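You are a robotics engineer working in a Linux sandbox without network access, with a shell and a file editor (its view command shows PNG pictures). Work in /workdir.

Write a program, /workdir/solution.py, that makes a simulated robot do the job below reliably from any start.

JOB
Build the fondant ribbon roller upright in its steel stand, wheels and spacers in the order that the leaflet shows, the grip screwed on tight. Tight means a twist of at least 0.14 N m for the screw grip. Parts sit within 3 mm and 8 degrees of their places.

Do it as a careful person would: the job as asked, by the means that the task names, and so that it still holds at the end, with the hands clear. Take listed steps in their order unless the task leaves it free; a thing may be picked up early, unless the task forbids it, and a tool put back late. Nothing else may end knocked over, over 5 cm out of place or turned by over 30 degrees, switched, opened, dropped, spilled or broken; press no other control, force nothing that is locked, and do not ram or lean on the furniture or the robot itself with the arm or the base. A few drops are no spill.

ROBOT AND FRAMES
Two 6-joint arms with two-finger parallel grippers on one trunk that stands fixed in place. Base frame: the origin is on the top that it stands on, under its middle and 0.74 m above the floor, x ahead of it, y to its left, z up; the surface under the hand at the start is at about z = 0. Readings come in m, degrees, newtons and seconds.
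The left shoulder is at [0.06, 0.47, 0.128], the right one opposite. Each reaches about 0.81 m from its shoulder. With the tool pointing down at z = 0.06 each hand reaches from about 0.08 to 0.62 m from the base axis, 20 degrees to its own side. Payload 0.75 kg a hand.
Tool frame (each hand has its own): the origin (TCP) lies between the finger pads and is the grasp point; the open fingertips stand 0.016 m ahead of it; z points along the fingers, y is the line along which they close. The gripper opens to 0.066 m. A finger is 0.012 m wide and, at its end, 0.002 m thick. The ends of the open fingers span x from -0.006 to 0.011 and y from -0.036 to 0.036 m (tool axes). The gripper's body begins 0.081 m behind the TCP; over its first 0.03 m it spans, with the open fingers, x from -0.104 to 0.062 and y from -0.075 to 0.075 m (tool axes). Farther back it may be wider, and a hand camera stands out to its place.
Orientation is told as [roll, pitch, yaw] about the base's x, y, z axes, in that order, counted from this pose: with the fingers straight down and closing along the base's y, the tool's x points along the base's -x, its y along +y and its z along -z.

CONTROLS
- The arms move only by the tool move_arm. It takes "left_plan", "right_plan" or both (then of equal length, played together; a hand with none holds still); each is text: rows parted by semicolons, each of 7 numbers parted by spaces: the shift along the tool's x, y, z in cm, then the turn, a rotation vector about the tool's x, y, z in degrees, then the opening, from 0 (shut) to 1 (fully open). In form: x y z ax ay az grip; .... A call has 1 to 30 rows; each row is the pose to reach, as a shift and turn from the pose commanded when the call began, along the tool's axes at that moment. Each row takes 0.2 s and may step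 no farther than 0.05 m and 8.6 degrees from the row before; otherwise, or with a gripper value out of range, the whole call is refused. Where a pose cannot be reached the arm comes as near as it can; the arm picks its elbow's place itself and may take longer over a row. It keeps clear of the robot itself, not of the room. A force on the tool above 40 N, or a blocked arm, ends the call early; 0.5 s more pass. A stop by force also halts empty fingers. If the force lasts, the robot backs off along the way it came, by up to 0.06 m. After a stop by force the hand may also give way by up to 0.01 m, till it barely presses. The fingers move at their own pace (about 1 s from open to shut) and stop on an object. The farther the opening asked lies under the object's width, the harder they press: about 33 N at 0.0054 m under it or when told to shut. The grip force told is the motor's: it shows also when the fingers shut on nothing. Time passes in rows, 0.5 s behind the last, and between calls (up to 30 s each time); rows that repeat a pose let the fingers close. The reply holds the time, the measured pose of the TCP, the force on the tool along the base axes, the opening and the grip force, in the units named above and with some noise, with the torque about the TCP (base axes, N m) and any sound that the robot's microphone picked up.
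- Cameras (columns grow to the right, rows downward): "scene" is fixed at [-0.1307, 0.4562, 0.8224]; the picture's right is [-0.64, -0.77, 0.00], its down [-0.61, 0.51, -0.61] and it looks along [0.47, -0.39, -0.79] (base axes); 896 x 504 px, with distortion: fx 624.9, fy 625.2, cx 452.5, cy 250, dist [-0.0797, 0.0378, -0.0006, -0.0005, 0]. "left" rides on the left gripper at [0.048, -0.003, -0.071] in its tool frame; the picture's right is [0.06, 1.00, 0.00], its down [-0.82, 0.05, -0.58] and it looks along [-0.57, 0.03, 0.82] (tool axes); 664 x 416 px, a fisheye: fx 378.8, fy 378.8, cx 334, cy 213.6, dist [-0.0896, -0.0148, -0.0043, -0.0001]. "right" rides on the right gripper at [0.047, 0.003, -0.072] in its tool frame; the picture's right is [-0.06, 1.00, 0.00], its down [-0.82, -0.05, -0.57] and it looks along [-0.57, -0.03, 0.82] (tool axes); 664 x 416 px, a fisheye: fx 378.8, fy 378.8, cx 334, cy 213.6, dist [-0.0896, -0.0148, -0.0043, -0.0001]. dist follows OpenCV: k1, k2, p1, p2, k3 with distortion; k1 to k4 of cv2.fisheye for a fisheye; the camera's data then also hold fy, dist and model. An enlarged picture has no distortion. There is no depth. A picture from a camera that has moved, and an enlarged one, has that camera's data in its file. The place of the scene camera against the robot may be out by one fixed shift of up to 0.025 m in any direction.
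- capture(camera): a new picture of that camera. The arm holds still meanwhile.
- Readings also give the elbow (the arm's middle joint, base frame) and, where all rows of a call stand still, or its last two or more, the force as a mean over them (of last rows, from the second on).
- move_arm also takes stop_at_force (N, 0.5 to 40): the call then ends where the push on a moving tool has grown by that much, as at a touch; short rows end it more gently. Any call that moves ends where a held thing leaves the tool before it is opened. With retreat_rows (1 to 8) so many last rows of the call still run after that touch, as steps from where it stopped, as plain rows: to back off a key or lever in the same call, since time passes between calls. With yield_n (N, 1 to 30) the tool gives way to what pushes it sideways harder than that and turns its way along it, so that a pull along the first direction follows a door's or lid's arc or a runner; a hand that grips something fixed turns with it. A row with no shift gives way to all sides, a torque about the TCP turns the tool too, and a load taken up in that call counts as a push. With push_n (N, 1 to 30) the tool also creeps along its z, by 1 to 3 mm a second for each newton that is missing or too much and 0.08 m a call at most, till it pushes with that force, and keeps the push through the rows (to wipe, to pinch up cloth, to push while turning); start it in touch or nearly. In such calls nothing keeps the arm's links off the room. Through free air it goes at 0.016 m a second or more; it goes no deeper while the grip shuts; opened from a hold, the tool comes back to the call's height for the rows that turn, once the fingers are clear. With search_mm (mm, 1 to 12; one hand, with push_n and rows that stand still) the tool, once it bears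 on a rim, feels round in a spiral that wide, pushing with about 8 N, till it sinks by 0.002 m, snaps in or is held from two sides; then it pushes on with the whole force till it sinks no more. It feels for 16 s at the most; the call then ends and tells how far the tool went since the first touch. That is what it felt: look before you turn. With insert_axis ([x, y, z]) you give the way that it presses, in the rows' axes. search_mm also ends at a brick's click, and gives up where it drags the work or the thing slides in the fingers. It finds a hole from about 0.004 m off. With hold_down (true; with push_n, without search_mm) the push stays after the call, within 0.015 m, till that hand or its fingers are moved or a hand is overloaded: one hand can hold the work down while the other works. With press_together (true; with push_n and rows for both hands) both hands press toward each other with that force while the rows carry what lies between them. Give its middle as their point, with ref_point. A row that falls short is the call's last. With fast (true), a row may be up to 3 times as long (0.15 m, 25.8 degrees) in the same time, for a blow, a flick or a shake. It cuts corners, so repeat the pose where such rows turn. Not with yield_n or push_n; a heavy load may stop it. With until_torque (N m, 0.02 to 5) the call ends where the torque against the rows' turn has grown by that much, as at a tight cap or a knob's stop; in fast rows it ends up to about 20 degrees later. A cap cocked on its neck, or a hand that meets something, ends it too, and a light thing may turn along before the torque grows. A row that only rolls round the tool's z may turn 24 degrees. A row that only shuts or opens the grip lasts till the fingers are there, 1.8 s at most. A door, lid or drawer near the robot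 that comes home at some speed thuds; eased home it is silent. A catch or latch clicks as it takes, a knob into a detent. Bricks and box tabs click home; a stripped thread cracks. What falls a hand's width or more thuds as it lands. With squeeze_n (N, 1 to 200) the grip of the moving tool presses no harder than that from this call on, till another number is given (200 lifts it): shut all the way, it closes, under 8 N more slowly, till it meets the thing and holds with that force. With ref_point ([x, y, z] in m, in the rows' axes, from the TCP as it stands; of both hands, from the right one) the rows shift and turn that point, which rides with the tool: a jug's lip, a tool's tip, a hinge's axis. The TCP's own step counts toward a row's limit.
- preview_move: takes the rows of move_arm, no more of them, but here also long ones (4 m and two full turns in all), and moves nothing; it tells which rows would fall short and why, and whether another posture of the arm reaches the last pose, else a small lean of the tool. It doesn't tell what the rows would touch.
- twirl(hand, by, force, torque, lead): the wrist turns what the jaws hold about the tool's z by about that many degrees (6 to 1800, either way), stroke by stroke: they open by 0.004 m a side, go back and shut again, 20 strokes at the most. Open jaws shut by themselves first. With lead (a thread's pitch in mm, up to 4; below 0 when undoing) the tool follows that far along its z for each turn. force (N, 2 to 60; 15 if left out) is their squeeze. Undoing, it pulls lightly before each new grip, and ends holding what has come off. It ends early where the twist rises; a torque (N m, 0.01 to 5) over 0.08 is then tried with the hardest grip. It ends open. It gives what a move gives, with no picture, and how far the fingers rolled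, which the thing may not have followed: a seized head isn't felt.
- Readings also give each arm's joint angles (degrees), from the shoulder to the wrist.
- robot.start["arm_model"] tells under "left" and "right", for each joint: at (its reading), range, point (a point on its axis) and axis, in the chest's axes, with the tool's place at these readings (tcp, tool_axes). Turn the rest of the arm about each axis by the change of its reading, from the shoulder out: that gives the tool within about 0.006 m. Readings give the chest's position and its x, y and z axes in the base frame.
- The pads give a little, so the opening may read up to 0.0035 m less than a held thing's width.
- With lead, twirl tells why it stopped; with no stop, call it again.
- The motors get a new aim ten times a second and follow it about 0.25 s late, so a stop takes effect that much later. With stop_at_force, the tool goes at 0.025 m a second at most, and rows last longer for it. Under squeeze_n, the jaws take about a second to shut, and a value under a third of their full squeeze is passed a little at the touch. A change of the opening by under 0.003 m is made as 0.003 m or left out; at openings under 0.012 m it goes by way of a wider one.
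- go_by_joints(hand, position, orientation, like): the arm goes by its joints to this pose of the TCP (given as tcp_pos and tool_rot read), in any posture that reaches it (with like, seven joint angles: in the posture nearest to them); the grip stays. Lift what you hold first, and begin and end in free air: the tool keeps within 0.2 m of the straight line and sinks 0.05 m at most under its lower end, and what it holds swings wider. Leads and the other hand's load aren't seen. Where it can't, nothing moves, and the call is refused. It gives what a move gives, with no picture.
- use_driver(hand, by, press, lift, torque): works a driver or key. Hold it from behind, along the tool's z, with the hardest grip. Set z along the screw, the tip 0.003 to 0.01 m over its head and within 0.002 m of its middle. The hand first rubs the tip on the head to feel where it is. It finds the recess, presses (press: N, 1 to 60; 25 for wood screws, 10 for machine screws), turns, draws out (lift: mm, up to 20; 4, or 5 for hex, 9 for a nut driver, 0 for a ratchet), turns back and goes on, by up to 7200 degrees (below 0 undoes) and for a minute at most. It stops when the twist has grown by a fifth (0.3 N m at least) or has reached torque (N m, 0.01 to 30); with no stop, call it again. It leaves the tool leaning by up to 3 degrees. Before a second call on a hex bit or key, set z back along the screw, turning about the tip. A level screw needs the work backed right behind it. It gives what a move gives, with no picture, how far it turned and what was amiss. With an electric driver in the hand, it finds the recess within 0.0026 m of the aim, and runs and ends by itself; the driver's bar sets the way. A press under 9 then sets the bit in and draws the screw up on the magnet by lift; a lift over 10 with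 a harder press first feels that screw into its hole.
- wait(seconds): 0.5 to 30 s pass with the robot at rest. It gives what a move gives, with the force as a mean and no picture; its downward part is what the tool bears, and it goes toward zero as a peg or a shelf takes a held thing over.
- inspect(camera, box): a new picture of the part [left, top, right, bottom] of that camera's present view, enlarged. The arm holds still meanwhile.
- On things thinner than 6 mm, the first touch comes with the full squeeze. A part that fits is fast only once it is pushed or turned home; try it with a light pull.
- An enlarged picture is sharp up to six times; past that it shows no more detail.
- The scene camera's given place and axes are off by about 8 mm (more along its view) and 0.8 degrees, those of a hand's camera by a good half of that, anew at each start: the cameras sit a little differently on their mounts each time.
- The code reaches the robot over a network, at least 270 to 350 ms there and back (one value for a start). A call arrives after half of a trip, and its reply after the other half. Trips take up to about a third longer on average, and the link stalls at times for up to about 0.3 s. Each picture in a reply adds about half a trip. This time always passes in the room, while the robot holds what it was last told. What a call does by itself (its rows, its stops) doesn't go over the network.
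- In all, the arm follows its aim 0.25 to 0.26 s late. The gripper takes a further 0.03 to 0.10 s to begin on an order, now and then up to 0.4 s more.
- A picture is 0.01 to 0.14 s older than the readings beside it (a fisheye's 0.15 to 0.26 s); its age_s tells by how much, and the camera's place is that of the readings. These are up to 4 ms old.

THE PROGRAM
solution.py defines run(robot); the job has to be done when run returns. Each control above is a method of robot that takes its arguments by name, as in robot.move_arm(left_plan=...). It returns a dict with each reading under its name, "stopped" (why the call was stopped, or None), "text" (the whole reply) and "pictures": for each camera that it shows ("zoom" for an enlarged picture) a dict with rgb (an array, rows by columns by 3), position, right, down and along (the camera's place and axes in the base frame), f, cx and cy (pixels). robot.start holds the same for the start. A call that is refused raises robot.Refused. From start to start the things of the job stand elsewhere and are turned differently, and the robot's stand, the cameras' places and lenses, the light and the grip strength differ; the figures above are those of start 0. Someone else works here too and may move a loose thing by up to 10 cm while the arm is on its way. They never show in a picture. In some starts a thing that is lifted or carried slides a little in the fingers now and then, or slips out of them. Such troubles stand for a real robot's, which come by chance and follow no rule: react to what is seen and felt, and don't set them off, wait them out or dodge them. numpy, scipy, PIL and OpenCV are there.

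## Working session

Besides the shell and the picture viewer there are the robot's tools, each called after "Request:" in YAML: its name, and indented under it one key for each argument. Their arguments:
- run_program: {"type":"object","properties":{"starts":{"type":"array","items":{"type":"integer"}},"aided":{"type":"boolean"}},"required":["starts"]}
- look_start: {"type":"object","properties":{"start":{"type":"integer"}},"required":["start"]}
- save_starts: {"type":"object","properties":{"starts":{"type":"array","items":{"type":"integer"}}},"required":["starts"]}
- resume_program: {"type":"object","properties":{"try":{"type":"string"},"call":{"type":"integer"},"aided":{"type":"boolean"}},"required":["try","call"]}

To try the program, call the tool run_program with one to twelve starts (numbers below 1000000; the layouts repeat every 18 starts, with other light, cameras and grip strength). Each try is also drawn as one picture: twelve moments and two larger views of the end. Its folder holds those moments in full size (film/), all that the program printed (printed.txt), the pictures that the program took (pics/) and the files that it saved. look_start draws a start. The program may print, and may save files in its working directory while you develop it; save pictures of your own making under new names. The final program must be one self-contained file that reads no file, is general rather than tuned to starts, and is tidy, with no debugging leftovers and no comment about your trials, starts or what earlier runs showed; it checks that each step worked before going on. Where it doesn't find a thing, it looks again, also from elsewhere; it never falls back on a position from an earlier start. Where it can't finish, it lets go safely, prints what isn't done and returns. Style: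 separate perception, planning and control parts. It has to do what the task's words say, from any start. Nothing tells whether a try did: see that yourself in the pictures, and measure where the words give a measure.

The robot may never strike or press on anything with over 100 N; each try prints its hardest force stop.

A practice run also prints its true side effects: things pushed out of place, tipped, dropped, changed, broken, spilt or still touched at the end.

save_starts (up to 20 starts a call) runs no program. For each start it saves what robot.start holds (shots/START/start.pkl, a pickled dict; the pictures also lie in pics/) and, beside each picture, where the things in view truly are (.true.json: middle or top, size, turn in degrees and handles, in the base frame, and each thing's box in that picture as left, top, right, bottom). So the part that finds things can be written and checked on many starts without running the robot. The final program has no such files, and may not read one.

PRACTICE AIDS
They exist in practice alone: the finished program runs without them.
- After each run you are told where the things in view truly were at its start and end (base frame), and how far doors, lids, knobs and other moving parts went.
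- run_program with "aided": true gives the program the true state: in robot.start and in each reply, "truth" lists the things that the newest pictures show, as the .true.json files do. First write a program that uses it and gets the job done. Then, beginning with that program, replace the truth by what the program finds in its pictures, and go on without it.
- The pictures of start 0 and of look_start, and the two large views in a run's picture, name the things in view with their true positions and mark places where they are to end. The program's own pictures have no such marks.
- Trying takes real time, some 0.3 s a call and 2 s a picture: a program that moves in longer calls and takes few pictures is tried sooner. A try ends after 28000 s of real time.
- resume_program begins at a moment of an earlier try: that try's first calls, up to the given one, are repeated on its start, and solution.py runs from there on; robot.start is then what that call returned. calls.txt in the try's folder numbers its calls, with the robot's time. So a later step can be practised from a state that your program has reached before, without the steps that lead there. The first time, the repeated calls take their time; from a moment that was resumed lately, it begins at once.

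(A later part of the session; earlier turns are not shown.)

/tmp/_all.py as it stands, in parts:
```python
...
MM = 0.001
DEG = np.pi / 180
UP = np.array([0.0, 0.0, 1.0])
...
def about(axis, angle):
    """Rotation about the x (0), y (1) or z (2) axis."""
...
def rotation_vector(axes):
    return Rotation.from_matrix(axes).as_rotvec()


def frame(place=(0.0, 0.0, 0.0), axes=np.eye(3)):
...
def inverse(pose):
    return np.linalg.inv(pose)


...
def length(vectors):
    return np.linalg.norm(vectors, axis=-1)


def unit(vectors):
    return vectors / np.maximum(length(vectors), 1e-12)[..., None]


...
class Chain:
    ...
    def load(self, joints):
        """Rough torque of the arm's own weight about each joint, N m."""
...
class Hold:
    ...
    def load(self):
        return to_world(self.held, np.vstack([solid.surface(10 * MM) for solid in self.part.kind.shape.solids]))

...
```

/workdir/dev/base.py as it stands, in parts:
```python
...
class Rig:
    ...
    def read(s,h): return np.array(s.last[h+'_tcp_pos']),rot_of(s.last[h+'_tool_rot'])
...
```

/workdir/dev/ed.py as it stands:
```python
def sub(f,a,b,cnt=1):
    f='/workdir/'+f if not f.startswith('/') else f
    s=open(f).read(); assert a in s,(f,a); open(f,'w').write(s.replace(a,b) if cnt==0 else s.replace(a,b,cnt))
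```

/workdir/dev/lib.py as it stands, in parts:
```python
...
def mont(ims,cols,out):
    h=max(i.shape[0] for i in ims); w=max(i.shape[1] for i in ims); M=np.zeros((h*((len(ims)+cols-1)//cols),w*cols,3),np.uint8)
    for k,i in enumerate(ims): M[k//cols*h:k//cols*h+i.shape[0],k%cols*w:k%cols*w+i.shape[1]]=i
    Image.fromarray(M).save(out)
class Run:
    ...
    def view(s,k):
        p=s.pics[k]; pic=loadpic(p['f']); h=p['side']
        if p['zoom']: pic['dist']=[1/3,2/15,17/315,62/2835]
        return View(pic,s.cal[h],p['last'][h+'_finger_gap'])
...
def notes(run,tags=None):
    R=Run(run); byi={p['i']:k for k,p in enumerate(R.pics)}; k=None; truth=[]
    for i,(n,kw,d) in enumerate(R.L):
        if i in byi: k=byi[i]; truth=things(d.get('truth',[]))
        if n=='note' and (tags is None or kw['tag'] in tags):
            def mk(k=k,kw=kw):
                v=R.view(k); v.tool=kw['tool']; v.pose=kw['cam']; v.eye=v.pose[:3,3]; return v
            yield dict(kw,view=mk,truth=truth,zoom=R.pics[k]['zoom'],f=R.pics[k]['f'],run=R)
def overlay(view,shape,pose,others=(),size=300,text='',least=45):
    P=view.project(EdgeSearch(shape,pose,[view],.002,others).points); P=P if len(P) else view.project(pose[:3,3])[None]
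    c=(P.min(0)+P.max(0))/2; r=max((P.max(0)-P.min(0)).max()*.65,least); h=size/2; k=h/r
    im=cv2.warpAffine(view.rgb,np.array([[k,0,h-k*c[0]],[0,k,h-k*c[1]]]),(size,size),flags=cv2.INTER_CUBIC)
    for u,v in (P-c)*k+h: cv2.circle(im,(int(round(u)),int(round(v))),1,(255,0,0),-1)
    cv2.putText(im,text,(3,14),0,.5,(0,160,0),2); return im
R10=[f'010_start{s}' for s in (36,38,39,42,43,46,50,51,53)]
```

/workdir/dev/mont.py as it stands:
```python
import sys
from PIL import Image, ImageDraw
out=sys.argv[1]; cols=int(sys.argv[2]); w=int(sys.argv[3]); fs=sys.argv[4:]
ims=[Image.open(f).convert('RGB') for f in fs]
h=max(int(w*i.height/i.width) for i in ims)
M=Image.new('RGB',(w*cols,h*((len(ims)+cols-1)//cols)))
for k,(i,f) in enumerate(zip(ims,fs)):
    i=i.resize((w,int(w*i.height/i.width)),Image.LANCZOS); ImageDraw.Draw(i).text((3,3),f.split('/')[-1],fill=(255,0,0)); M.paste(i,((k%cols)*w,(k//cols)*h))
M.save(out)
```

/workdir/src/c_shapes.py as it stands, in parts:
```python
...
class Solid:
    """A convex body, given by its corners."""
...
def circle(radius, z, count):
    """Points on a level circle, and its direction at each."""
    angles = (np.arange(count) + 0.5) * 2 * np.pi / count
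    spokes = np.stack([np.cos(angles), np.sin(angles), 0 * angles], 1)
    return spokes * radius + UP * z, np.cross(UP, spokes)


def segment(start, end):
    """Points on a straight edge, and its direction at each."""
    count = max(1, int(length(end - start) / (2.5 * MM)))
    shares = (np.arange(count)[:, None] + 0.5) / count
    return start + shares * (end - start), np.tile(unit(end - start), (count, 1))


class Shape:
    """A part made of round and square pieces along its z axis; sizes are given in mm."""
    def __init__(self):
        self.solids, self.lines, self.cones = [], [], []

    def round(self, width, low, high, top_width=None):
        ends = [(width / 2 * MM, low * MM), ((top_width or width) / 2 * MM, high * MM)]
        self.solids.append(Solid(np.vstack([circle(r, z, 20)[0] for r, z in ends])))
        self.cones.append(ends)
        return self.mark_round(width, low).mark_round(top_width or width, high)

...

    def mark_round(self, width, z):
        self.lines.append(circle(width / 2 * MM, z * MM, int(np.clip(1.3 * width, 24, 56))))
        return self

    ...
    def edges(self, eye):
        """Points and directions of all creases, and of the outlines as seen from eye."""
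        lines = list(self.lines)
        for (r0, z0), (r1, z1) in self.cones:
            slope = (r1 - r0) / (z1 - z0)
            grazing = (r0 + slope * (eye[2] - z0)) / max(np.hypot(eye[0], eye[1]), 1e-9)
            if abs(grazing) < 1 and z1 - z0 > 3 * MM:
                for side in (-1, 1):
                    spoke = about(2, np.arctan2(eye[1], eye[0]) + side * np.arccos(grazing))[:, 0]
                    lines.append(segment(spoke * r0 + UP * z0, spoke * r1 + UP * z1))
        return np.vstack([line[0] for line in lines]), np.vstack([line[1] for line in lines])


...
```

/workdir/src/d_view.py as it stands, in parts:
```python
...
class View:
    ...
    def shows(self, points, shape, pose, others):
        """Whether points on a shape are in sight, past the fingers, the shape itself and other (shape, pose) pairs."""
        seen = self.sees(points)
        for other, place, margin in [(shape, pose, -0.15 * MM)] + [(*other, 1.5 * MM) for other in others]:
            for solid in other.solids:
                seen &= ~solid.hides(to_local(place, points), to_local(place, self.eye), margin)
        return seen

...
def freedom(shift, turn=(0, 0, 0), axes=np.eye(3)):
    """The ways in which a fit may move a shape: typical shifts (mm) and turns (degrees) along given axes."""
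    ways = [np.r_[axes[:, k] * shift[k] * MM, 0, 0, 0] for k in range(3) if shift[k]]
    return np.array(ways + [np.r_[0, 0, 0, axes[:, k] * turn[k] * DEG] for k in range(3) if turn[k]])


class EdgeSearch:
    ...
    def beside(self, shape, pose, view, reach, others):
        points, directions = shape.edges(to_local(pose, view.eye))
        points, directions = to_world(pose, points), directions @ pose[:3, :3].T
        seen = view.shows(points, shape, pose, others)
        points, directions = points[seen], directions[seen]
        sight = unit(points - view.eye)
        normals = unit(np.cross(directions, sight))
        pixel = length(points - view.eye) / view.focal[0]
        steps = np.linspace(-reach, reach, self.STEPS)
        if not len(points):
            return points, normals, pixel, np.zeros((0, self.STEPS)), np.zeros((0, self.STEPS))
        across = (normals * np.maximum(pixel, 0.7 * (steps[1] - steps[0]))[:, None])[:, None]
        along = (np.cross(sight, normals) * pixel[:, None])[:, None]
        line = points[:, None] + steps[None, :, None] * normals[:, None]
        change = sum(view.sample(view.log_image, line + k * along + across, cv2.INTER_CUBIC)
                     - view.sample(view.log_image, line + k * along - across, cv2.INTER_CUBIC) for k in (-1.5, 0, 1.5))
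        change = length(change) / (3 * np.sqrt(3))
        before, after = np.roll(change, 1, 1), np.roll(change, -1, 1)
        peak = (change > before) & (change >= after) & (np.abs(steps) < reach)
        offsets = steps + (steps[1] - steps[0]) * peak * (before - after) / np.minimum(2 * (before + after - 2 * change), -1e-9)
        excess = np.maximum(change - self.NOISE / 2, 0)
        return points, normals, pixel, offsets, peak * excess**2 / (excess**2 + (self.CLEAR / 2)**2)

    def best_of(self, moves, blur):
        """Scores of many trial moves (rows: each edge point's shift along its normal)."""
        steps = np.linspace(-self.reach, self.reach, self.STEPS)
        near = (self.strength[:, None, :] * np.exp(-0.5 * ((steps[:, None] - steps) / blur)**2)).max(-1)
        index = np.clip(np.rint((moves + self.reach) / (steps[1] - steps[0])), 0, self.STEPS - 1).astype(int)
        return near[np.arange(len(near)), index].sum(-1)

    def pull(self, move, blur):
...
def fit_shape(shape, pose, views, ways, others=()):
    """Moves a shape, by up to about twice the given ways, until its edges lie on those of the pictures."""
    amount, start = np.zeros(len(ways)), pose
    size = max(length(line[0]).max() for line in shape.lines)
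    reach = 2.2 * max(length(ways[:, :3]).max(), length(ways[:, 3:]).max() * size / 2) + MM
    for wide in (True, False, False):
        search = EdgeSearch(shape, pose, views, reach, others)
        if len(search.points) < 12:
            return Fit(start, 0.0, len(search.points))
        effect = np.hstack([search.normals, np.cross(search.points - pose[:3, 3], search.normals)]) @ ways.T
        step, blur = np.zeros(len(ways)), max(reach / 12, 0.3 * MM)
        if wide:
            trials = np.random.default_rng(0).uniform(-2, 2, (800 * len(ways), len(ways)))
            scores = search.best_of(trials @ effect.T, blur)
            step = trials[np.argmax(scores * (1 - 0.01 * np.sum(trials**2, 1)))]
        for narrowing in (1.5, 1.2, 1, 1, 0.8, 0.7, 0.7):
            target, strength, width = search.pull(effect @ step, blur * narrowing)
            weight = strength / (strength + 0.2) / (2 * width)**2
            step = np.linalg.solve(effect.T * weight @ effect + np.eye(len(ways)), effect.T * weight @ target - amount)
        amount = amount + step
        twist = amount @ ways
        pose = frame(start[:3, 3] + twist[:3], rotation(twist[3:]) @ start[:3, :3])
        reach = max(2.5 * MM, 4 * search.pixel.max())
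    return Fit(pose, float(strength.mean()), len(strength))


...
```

```bash
cd /workdir; export OMP_NUM_THREADS=1 OPENBLAS_NUM_THREADS=1; cat > /tmp/e.py <<'E'
exec(open('/workdir/dev/ed.py').read())
sub('src/c_shapes.py','''        self.solids, self.lines, self.cones = [], [], []
''','''        self.solids, self.lines, self.cones, self.fillets = [], [], [], []
''')
sub('src/c_shapes.py','''    def mark_round(self, width, z):''','''    def rounded_square(self, width, low, high, radius):
        """A square piece whose upright and lower edges are rounded."""
        feet = circle((width - 2 * radius) / np.sqrt(2) * MM, (low + radius) * MM, 4)[0]
        heads = feet * [1, 1, 0] + UP * high * MM
        bulges = unit(np.array(list(itertools.product((-1, 0, 1), (-1, 0, 1), (-1, 0))))) * radius * MM
        self.solids.append(Solid(np.reshape([feet[:, None] + bulges, heads[:, None] + bulges * [1, 1, 0]], (-1, 3))))
        self.fillets += [(*segment(feet[k], end), radius * MM) for k in range(4) for end in (heads[k], feet[k - 1])]
        return self

    def mark_round(self, width, z):''')
sub('src/c_shapes.py','''        lines = list(self.lines)
''','''        lines = self.lines + [(points + side * radius * unit(np.cross(directions, points - eye)), directions)
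                              for points, directions, radius in self.fillets for side in (-1, 1)]
''')
sub('src/d_view.py','''        seen = view.shows(points, shape, pose, others)
        points, directions''','''        apparent = length(np.cross(directions, unit(points - view.eye)))  # foreshortened edges keep fewer points
        seen = view.shows(points, shape, pose, others) & (np.cumsum(apparent) % 1 < apparent)
        points, directions''')
sub('src/d_view.py','''        near = (self.strength[:, None, :] * np.exp(-0.5 * ((steps[:, None] - steps) / blur)**2)).max(-1)
        index = np.clip(np.rint((moves + self.reach) / (steps[1] - steps[0])), 0, self.STEPS - 1).astype(int)
        return near[np.arange(len(near)), index].sum(-1)
''','''        near = np.stack([(self.strength * np.exp(-0.5 * ((step - steps) / blur)**2)).max(1) for step in steps], 1)
        indices = (np.rint((some @ effect.T + self.reach) / (steps[1] - steps[0])) for some in np.array_split(trials, 16))
        return np.concatenate([near[np.arange(len(near)), np.clip(index, 0, self.STEPS - 1).astype(int)].sum(1) for index in indices])
''')
sub('src/d_view.py','''    def best_of(self, moves, blur):
        """Scores of many trial moves (rows: each edge point's shift along its normal)."""''','''    def scores(self, trials, effect, blur):
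        """How well each of many trial moves fits; effect turns a move into the edge points' shifts along their normals."""''')
sub('src/d_view.py','''            scores = search.best_of(trials @ effect.T, blur)
            step = trials[np.argmax(scores * (1 - 0.01 * np.sum(trials**2, 1)))]''','''            step = trials[np.argmax(search.scores(trials, effect, blur) * (1 - 0.01 * np.sum(trials**2, 1)))]''')
E
python /tmp/e.py; cat > dev/t32.py <<'E'
exec(open('/workdir/dev/lib.py').read())
D=[]
for r in R10:
    for n in notes(r,['hand']):
        if n['zoom']:
            t=[t for t in n['truth'] if 'spindle' in t['name']][0]; p=n['pose']; y=np.arctan2(p[1,0],p[0,0])
            D.append((n['view'](),p@frame(axes=about(2,((t['yaw']*DEG-y)+np.pi/4)%(np.pi/2)-np.pi/4))))
D=D[::2]; print(len(D))
def mk(w,r,low=0): return Shape().rounded_square(w,low,58,r).round(32,58,62).round(12,62,150.2).round(12,150.2,154,8.2)
for w,r in [(21,1),(21,2),(22,1.5),(22,2.2),(22,3),(22,4),(23,3),(23,4),(21.5,2.5)]:
    S=mk(w,r); out=[]
    for v,p in D:
        ways=np.vstack([freedom((1,1,1),(1,1,0)),freedom((0,0,0),(0,0,3),p[:3,:3])])
        f=fit_shape(S,p,[v],ways); out.append((f.support,rotation_vector((inverse(p)@f.pose)[:3,:3])[2]/DEG))
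    out=np.array(out); print(w,r,'sup',out[:,0].mean().round(3),'yaw',out[:,1].mean().round(1),out[:,1].std().round(1),np.abs(out[:,1]).max().round(1))
S=mk(22,2.2); ims=[]
for v,p in D[:12]:
    ways=np.vstack([freedom((1,1,1),(1,1,0)),freedom((0,0,0),(0,0,3),p[:3,:3])])
    f=fit_shape(S,p,[v],ways); ims.append(overlay(v,S,f.pose,size=450,text=f"{rotation_vector((inverse(p)@f.pose)[:3,:3])[2]/DEG:.1f}"))
mont(ims,4,'/tmp/m.png')
E
python dev/t32.py
```

```text
18
21 1 sup 0.723 yaw 0.0 0.7 1.6
21 2 sup 0.717 yaw 0.1 0.5 1.4
22 1.5 sup 0.703 yaw 0.0 0.4 1.0
22 2.2 sup 0.726 yaw 0.1 0.4 0.9
22 3 sup 0.736 yaw 0.2 0.5 1.4
22 4 sup 0.724 yaw 0.1 0.3 0.7
23 3 sup 0.695 yaw -0.3 0.6 1.5
23 4 sup 0.724 yaw -0.2 0.5 1.6
21.5 2.5 sup 0.733 yaw 0.1 0.4 0.9
```

View /tmp/m.png

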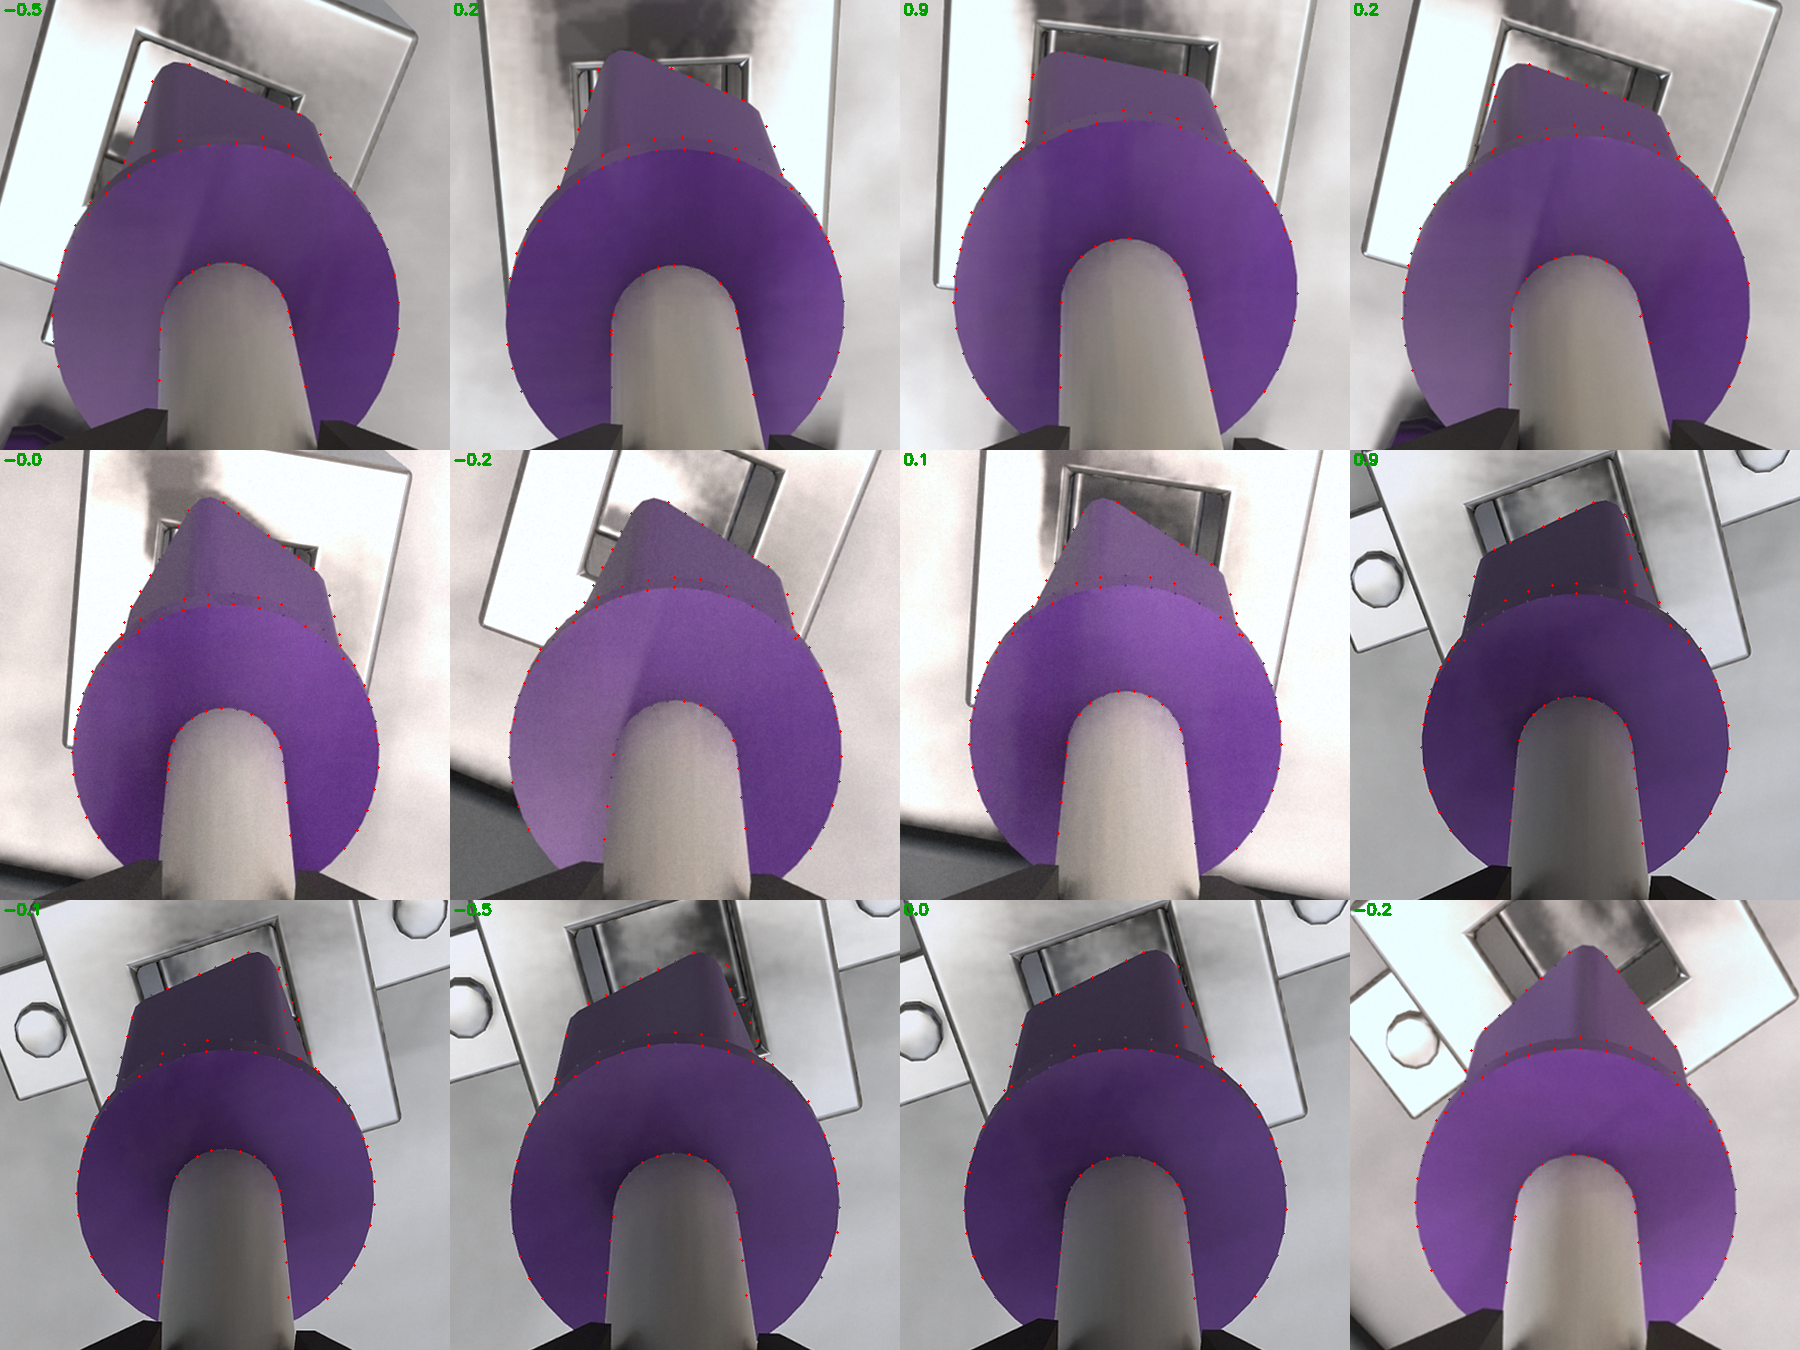

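```bash
cd /workdir; for s in 42 43 46 51 53; do echo "== $s"; grep -B2 "^!!" runs/010_start$s/trace.txt | grep -v "rate\|^--\|stop c\| map " | cut -c1-170 | head -24; done
```

```text
== 42
 in  miss=[-0.5  0.3  4.9] stopped=None
 built #7 c79 spindl lk 0.00 sup 0.70/68 moved [-0.5 -1.3  1. ] [ 0.  0. -0.] 
!! the spindle is not seen in its place @['mount']
 down  miss=[ 0.3 -0.5  0. ]
 take #76 c353 screw  lk 0.36 sup 0.22/107 moved [-4.5 -3.6 -0. ] [ 0.1  0.1 -0.9] arm=left tilt=51.0 rest=True
!! the screw grip is not where it was @['screw_on_grip', 'fetch', 'grasp']
== 43
 in  miss=[-2.1 -0.2  0.8] drop=7.0 stopped=None
 built #37 c173 medium lk 0.44 sup 0.72/52 moved [ 0.1 -0.4 -1.2] [0. 0. 0.] 
!! the medium spacer is not seen in its place @['mount']
 in  miss=[-0.2 -0.4 -0.3] drop=3.0 stopped=None
 built #55 c291 edge w lk 0.39 sup 0.21/111 moved [-0.3 -0.1  0.9] [0. 0. 0.] 
!! the edge wheel is not seen in its place @['mount']
strokes: 2 z=[-3.4 -0.3 55.6]
== twirled call 458 t=997
!! the left hand cannot rise from where it is @['screw_on_grip', 'let_go', 'rise']
== trouble call 460 t=1000
!! the left hand cannot rise from where it is @['recover', 'get_clear', 'rise']
== trouble call 461 t=1002
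!! the left hand cannot rise from where it is @['recover', 'get_clear', 'rise']
== trouble call 462 t=1003
!! the left hand cannot rise from where it is @['recover', 'get_clear', 'rise']
== trouble call 463 t=1004
!! the left hand cannot rise from where it is @['recover', 'get_clear', 'rise']
== trouble call 464 t=1006
!! the left hand cannot rise from where it is @['recover', 'get_clear', 'rise']
== trouble call 465 t=1007
!! the left hand cannot rise from where it is @['recover', 'get_clear', 'rise']
== 46
 in  miss=[-0.4  1.6  1. ] drop=7.0 stopped=None
 built #37 c172 medium lk 0.44 sup 0.68/57 moved [-0.8 -0.4 -1. ] [0. 0. 0.] 
!! the medium spacer is not seen in its place @['mount']
== 51
 hand #36 c180 medium lk 0.88 sup 0.66/63 moved [ 0.1  0.1 -0.1] [ 0.1 -0.3 -0. ] 
 in  miss=[ 1.8  0.  56. ] drop=11.0 stopped=None
!! the medium spacer did not go onto the rod @['mount', 'onto_rod']
 in  miss=[ 0.5 -0.8 -2. ] drop=11.0 stopped=None
 built #41 c191 medium lk 0.50 sup 0.78/53 moved [ 0.7  0.2 -1. ] [0. 0. 0.] 
!! the medium spacer is not seen in its place @['mount']
 take #42 c244 medium lk 0.36 sup 0.27/84 moved [ 1.5 -0.   0. ] [-1.4 -0.6 -0. ] arm=left tilt=1.5416 rest=False
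!! the medium spacer is not where it was @['mount', 'fetch', 'grasp']
 take #43 c298 medium lk 0.35 sup 0.26/84 moved [1.6 0.4 0. ] [ 0.  0. -0.] arm=left tilt=0.0 rest=False
!! the medium spacer is not where it was @['mount', 'fetch', 'grasp']
 take #44 c352 medium lk 0.32 sup 0.24/85 moved [1.6 0.  0. ] [ 0.  0. -0.] arm=left tilt=0.0 rest=False
!! the medium spacer is not where it was @['mount', 'fetch', 'grasp']
 take #45 c406 medium lk 0.37 sup 0.28/84 moved [1.8 0.1 0. ] [ 0.  0. -0.] arm=left tilt=0.0 rest=False
!! the medium spacer is not where it was @['mount', 'fetch', 'grasp']
 take #46 c460 medium lk 0.36 sup 0.27/85 moved [1.7 0.1 0. ] [ 0.  0. -0.] arm=left tilt=0.0 rest=False
!! the medium spacer is not where it was @['mount', 'fetch', 'grasp']
== 53
 hand #6 c73 spindl lk 1.02 sup 0.61/203 moved [-2.   1.4  0.4] [ 0.6  0.9 -2.5] 
 in  miss=[-1.2  2.4 28.8] stopped=None
!! the spindle did not go into the socket @['mount', 'into_stand']
 hand #11 c86 spindl lk 1.01 sup 0.61/200 moved [ 0.6 -1.5  0.1] [-0.7 -0.3 -2.4] 
 in  miss=[-0.5  1.1 27.8] stopped=None
!! the spindle did not go into the socket @['mount', 'into_stand']
 over  miss=[ 0.1 -0.2 -3.2] turn=[ 0.2  0.1 -0.1]
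 hand #22 c116 washer lk 0.45 sup 0.51/51 moved [ 0.2 -0.  -0.3] [ 0.1  0.1 -0. ] 
!! the washer cannot be made out between the fingers @['mount', 'onto_rod', 'check']
 over  miss=[-0.2  0.6 -3.3] turn=[0.2 0.7 0.1]
 hand #26 c126 washer lk 0.34 sup 0.53/50 moved [ 0.1 -0.  -0.1] [ 0.   0.1 -0. ] 
!! the washer cannot be made out between the fingers @['mount', 'onto_rod', 'check']
 over  miss=[ 0.   0.1 -0.7] turn=[ 0.  -0.  -0.1]
 hand #30 c135 washer lk 0.29 sup 0.51/50 moved [ 0.1  0.  -0.1] [ 0.1  0.3 -0. ] 
!! the washer cannot be made out between the fingers @['mount', 'onto_rod', 'check']
== trouble call 135 t=308
!! the hand has no room to put the part down @['recover', 'set_aside', 'put_down', 'placing', 'best_placing']
== trouble call 136 t=313
!! the hand has no room to put the part down @['recover', 'set_aside', 'put_down', 'placing', 'best_placing']
== trouble call 137 t=315
!! the hand has no room to put the part down @['recover', 'set_aside', 'put_down', 'placing', 'best_placing']
== trouble call 138 t=317
!! the hand has no room to put the part down @['recover', 'set_aside', 'put_down', 'placing', 'best_placing']
```

```bash
cd /workdir; python dev/mont.py /tmp/m.png 5 360 runs/010_start42/tr_007.jpg runs/010_start42/tr_076.jpg runs/010_start43/tr_037.jpg runs/010_start43/tr_055.jpg runs/010_start46/tr_037.jpg runs/010_start51/tr_0{36,41,42}.jpg runs/010_start53/tr_0{22,30}.jpg; grep -A3 "built #41" runs/010_start51/trace.txt | cut -c1-200;  grep " map\|rate.*medium" runs/010_start51/trace.txt | sed -n 2,8p | cut -c1-250; grep -A12 "== over" runs/010_start43/trace.txt | cut -c1-300
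```

```text
 built #41 c191 medium lk 0.50 sup 0.78/53 moved [ 0.7  0.2 -1. ] [0. 0. 0.] 
!! the medium spacer is not seen in its place @['mount']
== trouble call 191 t=450
 rate  score=0.4241 at=[296.  16.  91.] z=[0. 0. 1.] kind=medium spacer
 rate  score=0.4241 at=[296.  16.  91.] z=[0. 0. 1.] kind=medium spacer
 rate  score=0.4241 at=[296.  16.  91.] z=[0. 0. 1.] kind=medium spacer
 rate  score=0.5953 at=[183.4 314.3  29.4] z=[ 0. -0.  1.] kind=medium spacer
 rate  score=0.5666 at=[330.9 397.9  12.5] z=[-0.3 -0.9  0.1] kind=medium spacer
 rate  score=0.5287 at=[326.5 379.1  18.6] z=[ 0.7  0.7 -0.1] kind=medium spacer
 map  parts=8 views=24 odd=[('screw grip', ([ 322.4, -220.9,   15.7]), ([ 0.9, -0.4, -0.1])), ('medium spacer', ([183.4, 314.3,  29.4]), ([ 0., -0.,  1.]))]
 rate  score=0.4542 at=[296.  16.  91.] z=[0. 0. 1.] kind=medium spacer
== over call 456 t=958
 in  miss=[ 0.5 -0.8  1.4] force=[6.7, -7.6, 15.9]
   stop c458 twirl: the force on the tool changed by as much as was asked; the commanded pose is now the measured one
 twirl  stopped=the force on the tool changed by as much as was asked; the commanded pose is now the measured one tail=topped: the force on the tool changed by as much as was asked; the commanded pose is now the measured one
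fingers rolled: 160.0
strokes: 2 z=[-3.4 -0.3 55.6]
== twirled call 458 t=997
!! the left hand cannot rise from where it is @['screw_on_grip', 'let_go', 'rise']
== trouble call 460 t=1000
!! the left hand cannot rise from where it is @['recover', 'get_clear', 'rise']
== trouble call 461 t=1002
!! the left hand cannot rise from where it is @['recover', 'get_clear', 'rise']
== trouble call 462 t=1003
```

View /tmp/m.png

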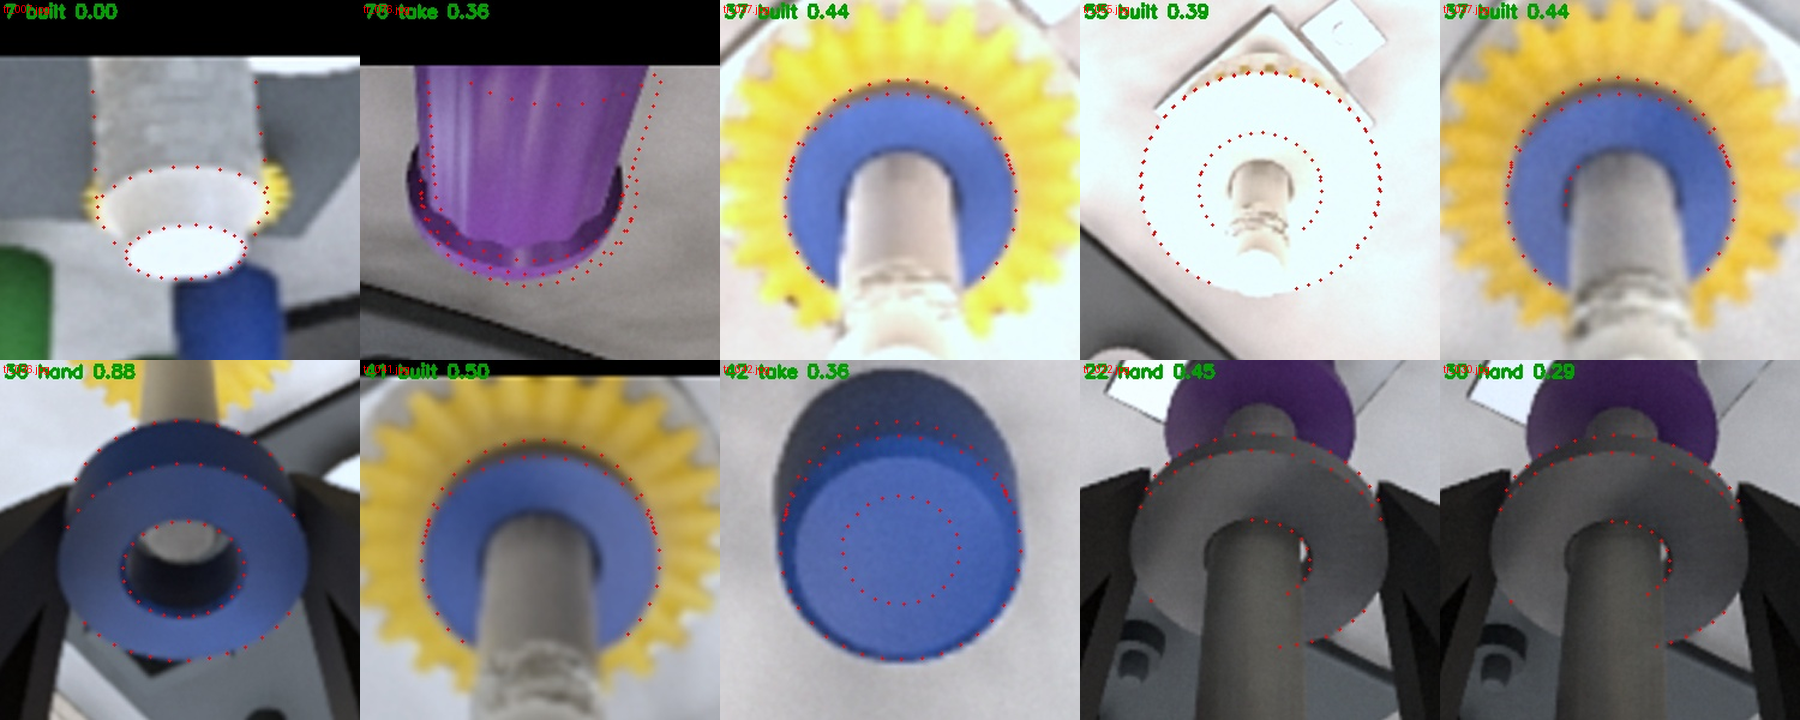

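```bash
cd /workdir; python - <<'E'
import pickle,numpy as np
for s in (42,43,46):
    L=pickle.load(open(f'/workdir/runs/010_start{s}/log.pkl','rb')); L=[e for e in L if e[0]!='note']
    k=[i for i,e in enumerate(L) if e[0]=='twirl']; h=L[k[0]][1]['hand']; print(s,h)
    for n,kw,d in L[k[0]-2:k[-1]+4]:
        g=[(t['centre'],t['yaw'],t['tilt']) for t in d.get('truth',[]) if t['name'] in('screw grip','roller spindle')] if 'truth' in d else ''
        if h+'_tcp_pos' in d: print(' ',n,d['t'],d[h+'_tcp_pos'],d[h+'_tool_rot'],d[h+'_joint angles'],d[h+'_contact_force'],d[h+'_torque'],d[h+'_finger_gap'],d.get('fingers rolled'),d.get('strokes'))
        else: print(' ',n,g)
L=pickle.load(open(f'/workdir/runs/010_start46/log.pkl','rb')); print([e for e in L if e[0]=='twirl'][4][2]['text'][-600:])
E
```

```text
42 left
  move_arm 939.3 [0.2952, 0.1233, 0.1915] [-3.1, 0.7, -60.9] [54.5, 12.5, 0.0, 80.8, 3.0, 87.9, -6.6] [1.1, -1.0, 4.3] [0.24, 0.09, -0.01] 0.0258 None None
  move_arm 941.3 [0.2958, 0.1227, 0.186] [-3.0, 0.5, -60.9] [54.4, 12.6, 0.0, 81.7, 3.0, 86.5, -6.7] [2.5, -3.4, 14.7] [0.44, 0.15, -0.03] 0.0258 None None
  twirl 1007.7 [0.2968, 0.1228, 0.1889] [1.7, -2.6, 161.0] [54.3, 12.9, 0.0, 80.7, 2.8, 87.5, -144.8] [-1.5, 1.9, -1.8] [-0.22, -0.23, 0.03] 0.0405 293.0 9
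  twirl 1073.0 [0.2973, 0.1232, 0.184] [2.3, -2.3, 152.6] [54.2, 12.9, 0.0, 81.7, 3.0, 86.5, -153.4] [-1.1, 0.4, -0.4] [-0.04, -0.1, 0.05] 0.0626 551.0 6
  twirl 1139.2 [0.2974, 0.1221, 0.1821] [2.4, -1.9, 146.7] [54.3, 13.0, 0.0, 81.9, 2.9, 86.0, -159.2] [-3.3, 4.4, -1.3] [0.11, -0.01, -0.01] 0.0415 661.0 7
  twirl 1207.5 [0.297, 0.1213, 0.1805] [1.8, -2.3, 157.9] [54.5, 13.1, 0.0, 82.0, 2.7, 85.8, -147.8] [2.9, -2.9, 2.6] [0.25, 0.12, -0.01] 0.0656 400.0 6
  twirl 1252.2 [0.297, 0.1217, 0.1776] [0.2, -3.1, -165.6] [54.3, 13.1, 0.0, 82.5, 2.9, 85.3, -111.6] [-1.8, 1.1, -1.0] [-0.04, -0.11, 0.01] 0.0415 297.0 5
  go_by_joints 1253.2 [0.2971, 0.1218, 0.1777] [0.2, -3.1, -165.6] [54.3, 13.1, 0.0, 82.5, 2.9, 85.3, -111.6] [2.3, -2.0, 0.6] [0.07, 0.05, -0.02] 0.0415 None None
  move_arm 1254.5 [0.297, 0.1218, 0.1777] [0.2, -3.1, -165.6] [54.3, 13.1, 0.0, 82.5, 2.9, 85.3, -111.6] [1.4, -2.0, 0.3] [0.04, 0.0, 0.0] 0.0445 None None
  move_arm 1256.5 [0.2958, 0.123, 0.229] [0.2, -3.2, -166.2] [54.4, 12.6, 0.0, 73.5, 3.0, 94.9, -111.6] [0.0, 0.0, -5.0] [-0.23, -0.11, -0.01] 0.0445 None None
43 left
  move_arm 958.0 [0.3508, 0.1264, 0.1874] [0.6, 1.5, -40.0] [49.9, 19.4, 0.0, 71.4, -0.3, 90.9, 9.8] [-0.6, 0.3, 2.3] [0.02, 0.0, -0.04] 0.026 None None
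  move_arm 959.9 [0.3506, 0.1259, 0.1834] [0.5, 1.0, -40.1] [50.0, 19.1, 0.0, 72.6, -0.3, 89.4, 9.9] [6.7, -7.6, 15.9] [0.18, 0.2, 0.01] 0.026 None None
  twirl 997.4 [0.3485, 0.125, 0.2257] [-0.6, -2.3, 135.7] [50.2, 20.3, 0.0, 62.8, -0.3, 99.2, -174.2] [-4.3, 4.5, -4.8] [-0.13, -0.2, 0.09] 0.066 160.0 2
  go_by_joints 998.6 [0.3486, 0.125, 0.226] [-0.6, -2.2, 135.7] [50.2, 20.2, 0.0, 62.8, -0.3, 99.2, -174.2] [0.1, 0.3, -2.2] [-0.03, -0.07, -0.04] 0.066 None None
  move_arm 1000.0 [0.3485, 0.125, 0.226] [-0.5, -2.2, 135.7] [50.2, 20.2, 0.0, 62.8, -0.3, 99.2, -174.2] [2.5, -2.4, 2.9] [0.13, 0.09, 0.01] 0.0439 None None
  move_arm 1001.5 [0.3485, 0.125, 0.226] [-0.5, -2.2, 135.7] [50.2, 20.2, 0.0, 62.8, -0.3, 99.2, -174.2] [2.1, -4.1, 1.9] [0.16, 0.07, 0.03] 0.0601 None None
46 left
  move_arm 854.5 [0.2946, 0.1197, 0.1929] [-3.2, -0.1, -56.3] [54.7, 12.3, 0.0, 80.8, 3.2, 87.0, -1.8] [7.0, -10.3, 3.9] [0.18, 0.2, -0.01] 0.026 None None
  move_arm 856.7 [0.2952, 0.1188, 0.1852] [-3.2, -0.4, -55.8] [54.7, 12.3, 0.0, 82.2, 3.2, 85.1, -1.5] [2.4, -3.0, 13.4] [0.21, 0.06, -0.02] 0.026 None None
  twirl 919.8 [0.2949, 0.1186, 0.1881] [2.2, -1.6, 157.1] [55.0, 12.7, 0.0, 81.2, 2.7, 86.4, -148.1] [-1.7, 2.5, -2.4] [-0.22, -0.21, 0.03] 0.0656 330.0 7
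  twirl 995.8 [0.2932, 0.1164, 0.1847] [2.1, -1.2, 147.8] [55.5, 12.9, 0.0, 81.5, 2.4, 85.8, -156.9] [0.4, -1.3, 1.0] [0.07, 0.03, 0.0] 0.0656 372.0 4
  twirl 1066.6 [0.2935, 0.1167, 0.1819] [2.1, -1.8, 159.3] [55.3, 13.0, 0.0, 81.9, 2.7, 85.3, -145.7] [-3.4, 3.6, -3.4] [-0.17, -0.21, 0.05] 0.0624 710.0 6
  twirl 1136.4 [0.2907, 0.113, 0.1828] [1.7, -0.3, 128.7] [56.3, 13.2, 0.0, 81.4, 1.7, 85.5, -175.2] [1.0, -0.6, 0.7] [0.03, 0.14, -0.02] 0.066 8.0 3
  twirl 1198.2 [0.2898, 0.1113, 0.1862] [1.7, -0.7, 148.0] [56.5, 13.2, 0.0, 80.8, 1.8, 86.0, -155.7] [0.8, -1.4, 0.3] [0.09, -0.03, 0.02] 0.0656 14.0 3
  twirl 1263.3 [0.292, 0.1136, 0.1887] [1.1, -1.3, 159.1] [56.2, 13.3, 0.0, 80.1, 1.6, 87.0, -144.9] [1.7, -1.6, 2.6] [0.18, 0.2, 0.03] 0.062 462.0 5
  twirl 1311.2 [0.2937, 0.1149, 0.1876] [-1.8, 0.0, -80.2] [55.9, 13.6, 0.0, 79.9, 1.6, 87.3, -24.4] [0.8, 0.4, 1.1] [0.01, -0.03, -0.01] 0.066 292.0 4
  go_by_joints 1312.2 [0.2937, 0.115, 0.1876] [-1.8, 0.1, -80.2] [55.9, 13.6, 0.0, 79.9, 1.6, 87.3, -24.4] [2.9, -4.3, 2.6] [0.16, 0.21, -0.06] 0.066 None None
  move_arm 1313.9 [0.2937, 0.1151, 0.1876] [-1.7, 0.1, -80.2] [55.9, 13.6, 0.0, 79.9, 1.5, 87.3, -24.4] [1.0, -2.1, -0.2] [-0.03, 0.11, -0.01] 0.044 None None
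  move_arm 1315.9 [0.2937, 0.1143, 0.2372] [-1.9, 0.1, -80.6] [55.9, 14.0, 0.0, 69.8, 1.7, 97.1, -24.6] [-7.0, 8.7, -5.7] [-0.22, -0.21, 0.05] 0.044 None None
0.0656
left_grip_force: 0.1
left_joint angles: [56.5, 13.2, 0.0, 80.8, 1.8, 86.0, -155.7]
left_elbow: [0.1299, 0.3648, 0.4069]
right_tcp_pos: [0.2599, -0.5034, 0.3023]
right_tool_rot: [-1.4, -2.6, 0.9]
right_contact_force: [0.2, 0.9, -0.8]
right_mean force: [0.21, -0.03, 0.09]
right_torque: [0.0, -0.03, 0.01]
right_finger_gap: 0.066
right_grip_force: 0.1
right_joint angles: [-8.5, -29.4, 0.0, 103.3, -1.0, 103.3, -9.7]
right_elbow: [-0.0339, -0.4558, 0.4191]
chest position: [-0.0001, -0.0001, 0.1281]
chest axes: [[1.0, 0.0, 0.0], [0.0, 1.0, 0.0], [0.0, 0.0, 1.0]]
fingers rolled: 14.0
strokes: 3
```

```bash
cd /workdir; export OMP_NUM_THREADS=1 OPENBLAS_NUM_THREADS=1; cat > dev/t33.py <<'E'
exec(open('/workdir/dev/lib.py').read())
for r in (sys.argv[1:] or R10):
    N=list(notes(r)); c=0
    for n in N:
        d=(n['pose'][:3,3]-n['before'][:3,3])@n['tool'][:3,:3]/MM; a=rotation_vector((n['pose']@inverse(n['before']))[:3,:3])@n['tool'][:3,:3]/DEG
        if n['tag'] in('hand','take') and n['kind']!='spindle':
            c+=1
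            if length(d)>2.8 or length(a[:2])>3.5: print(r,n['n'],n['tag'],n['kind'],f"lk {n['lk']:.2f}",d.round(1),a.round(1))
    print(r,c,'checks')
E
python dev/t33.py; for s in 42 43 46 51 53; do grep " in  miss" runs/010_start$s/trace.txt | sed 's/ in  miss=//; s/stopped=None//; s/force.*//' | tr '\n' ' '; echo; done
```

```text
010_start36 0 checks
010_start38 0 checks
010_start39 0 checks
010_start42 12 hand washer lk 0.82 [ 0.5 -0.3 -4.1] [ -0.2 -18.1   0. ]
010_start42 69 hand washer lk 0.89 [ 0.9 -0.2  0.5] [ 0.1 -5.  -0. ]
010_start42 76 take screw grip lk 0.36 [ 0.4 -5.7 -0.5] [0.7 0.1 0.6]
010_start42 77 take screw grip lk 0.82 [ 2.9 -2.1 -3.2] [ 0.4 -2.5  0.3]
010_start42 78 hand screw grip lk 0.85 [-2.2 -0.3  4.3] [0.5 3.4 0. ]
010_start42 52 checks
010_start43 12 hand washer lk 0.79 [ 0.4  0.  -3.3] [  0.  -16.8  -0. ]
010_start43 57 hand wide spacer lk 1.02 [-2.6 -0.   1.5] [ 0.  -0.4  0. ]
010_start43 51 checks
010_start46 27 hand stitch wheel lk 0.72 [-0.7  0.1  3.1] [-0.6  0.  -0. ]
010_start46 51 checks
010_start50 0 checks
010_start51 21 hand narrow spacer lk 0.61 [0.2 0.4 1.3] [-0.3 -4.2  0. ]
010_start51 27 hand stitch wheel lk 0.95 [ 1.6  0.1 -3.2] [ 0.1  0.8 -0. ]
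010_start51 28 checks
010_start53 10 checks
[-0.5  0.3  4.9]  [-1.7  0.8  5. ] drop=26.0  [-0.9  0.   0.3] drop=20.0  [-1.7 -0.4  1.2] drop=20.0  [-1.7 -0.2 -1.3] drop=11.0  [-0.5  0.7  0. ] drop=11.0  [-2.4 -1.6  0.5] drop=3.0  [-1.7 -0.2  0.1] drop=11.0  [-0.2 -0.9  1.6] drop=3.0  [-0.6  0.1 -0.7] drop=7.0  [ 0.3  0.4 -2.2] drop=3.0  [-1.5 -0.6 -0.2] drop=7.0  [-0.4 -1.   1.4]  
[-0.4 -0.1  1.3]  [-1.4 -0.4  3.5] drop=26.0  [ 0.6  0.6 -0.4] drop=20.0  [-1.8 -1.3 -0.2] drop=20.0  [-0.  -0.1 -1.1] drop=11.0  [-2.1 -0.2  0.8] drop=7.0  [-0.3 -1.   1.3] drop=3.0  [-0.5 -0.6 -0.1] drop=15.0  [-0.2 -0.4 -0.3] drop=3.0  [ 1.8  0.3 -0.8] drop=7.0  [-1.4  0.2  0.1] drop=3.0  [-1.1 -0.2 -0.2] drop=7.0  [ 0.5 -0.8  1.4]  
[-0.8 -0.4  1.8]  [-0.   1.1  0.3] drop=15.0  [ 0.3  0.9 -0.2] drop=20.0  [1.3 0.6 1.2] drop=15.0  [-1.1 -0.8 -0.9] drop=7.0  [-0.4  1.6  1. ] drop=7.0  [-0.7 -0.1 -0.8] drop=3.0  [0.1 1.2 1. ] drop=11.0  [ 0.1  1.1 -1. ] drop=3.0  [-0.5  1.   2.1] drop=3.0  [-1.  -0.6 -0.4] drop=3.0  [ 0.9 -0.8  1.2] drop=7.0  [ 0.7 -1.4  1. ]  
[0.3 1.5 3.6]  [ 1.4  0.8 54.6] drop=26.0  [-1.5 -1.4 63. ] drop=15.0  [-1.   0.1 -0.8] drop=15.0  [ 1.6  0.9 -1.5] drop=11.0  [ 1.8  0.  56. ] drop=11.0  [ 0.5 -0.8 -2. ] drop=11.0  
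[-1.2  2.4 28.8]  [-0.5  1.1 27.8]  [-0.9  1.   3. ]  
```

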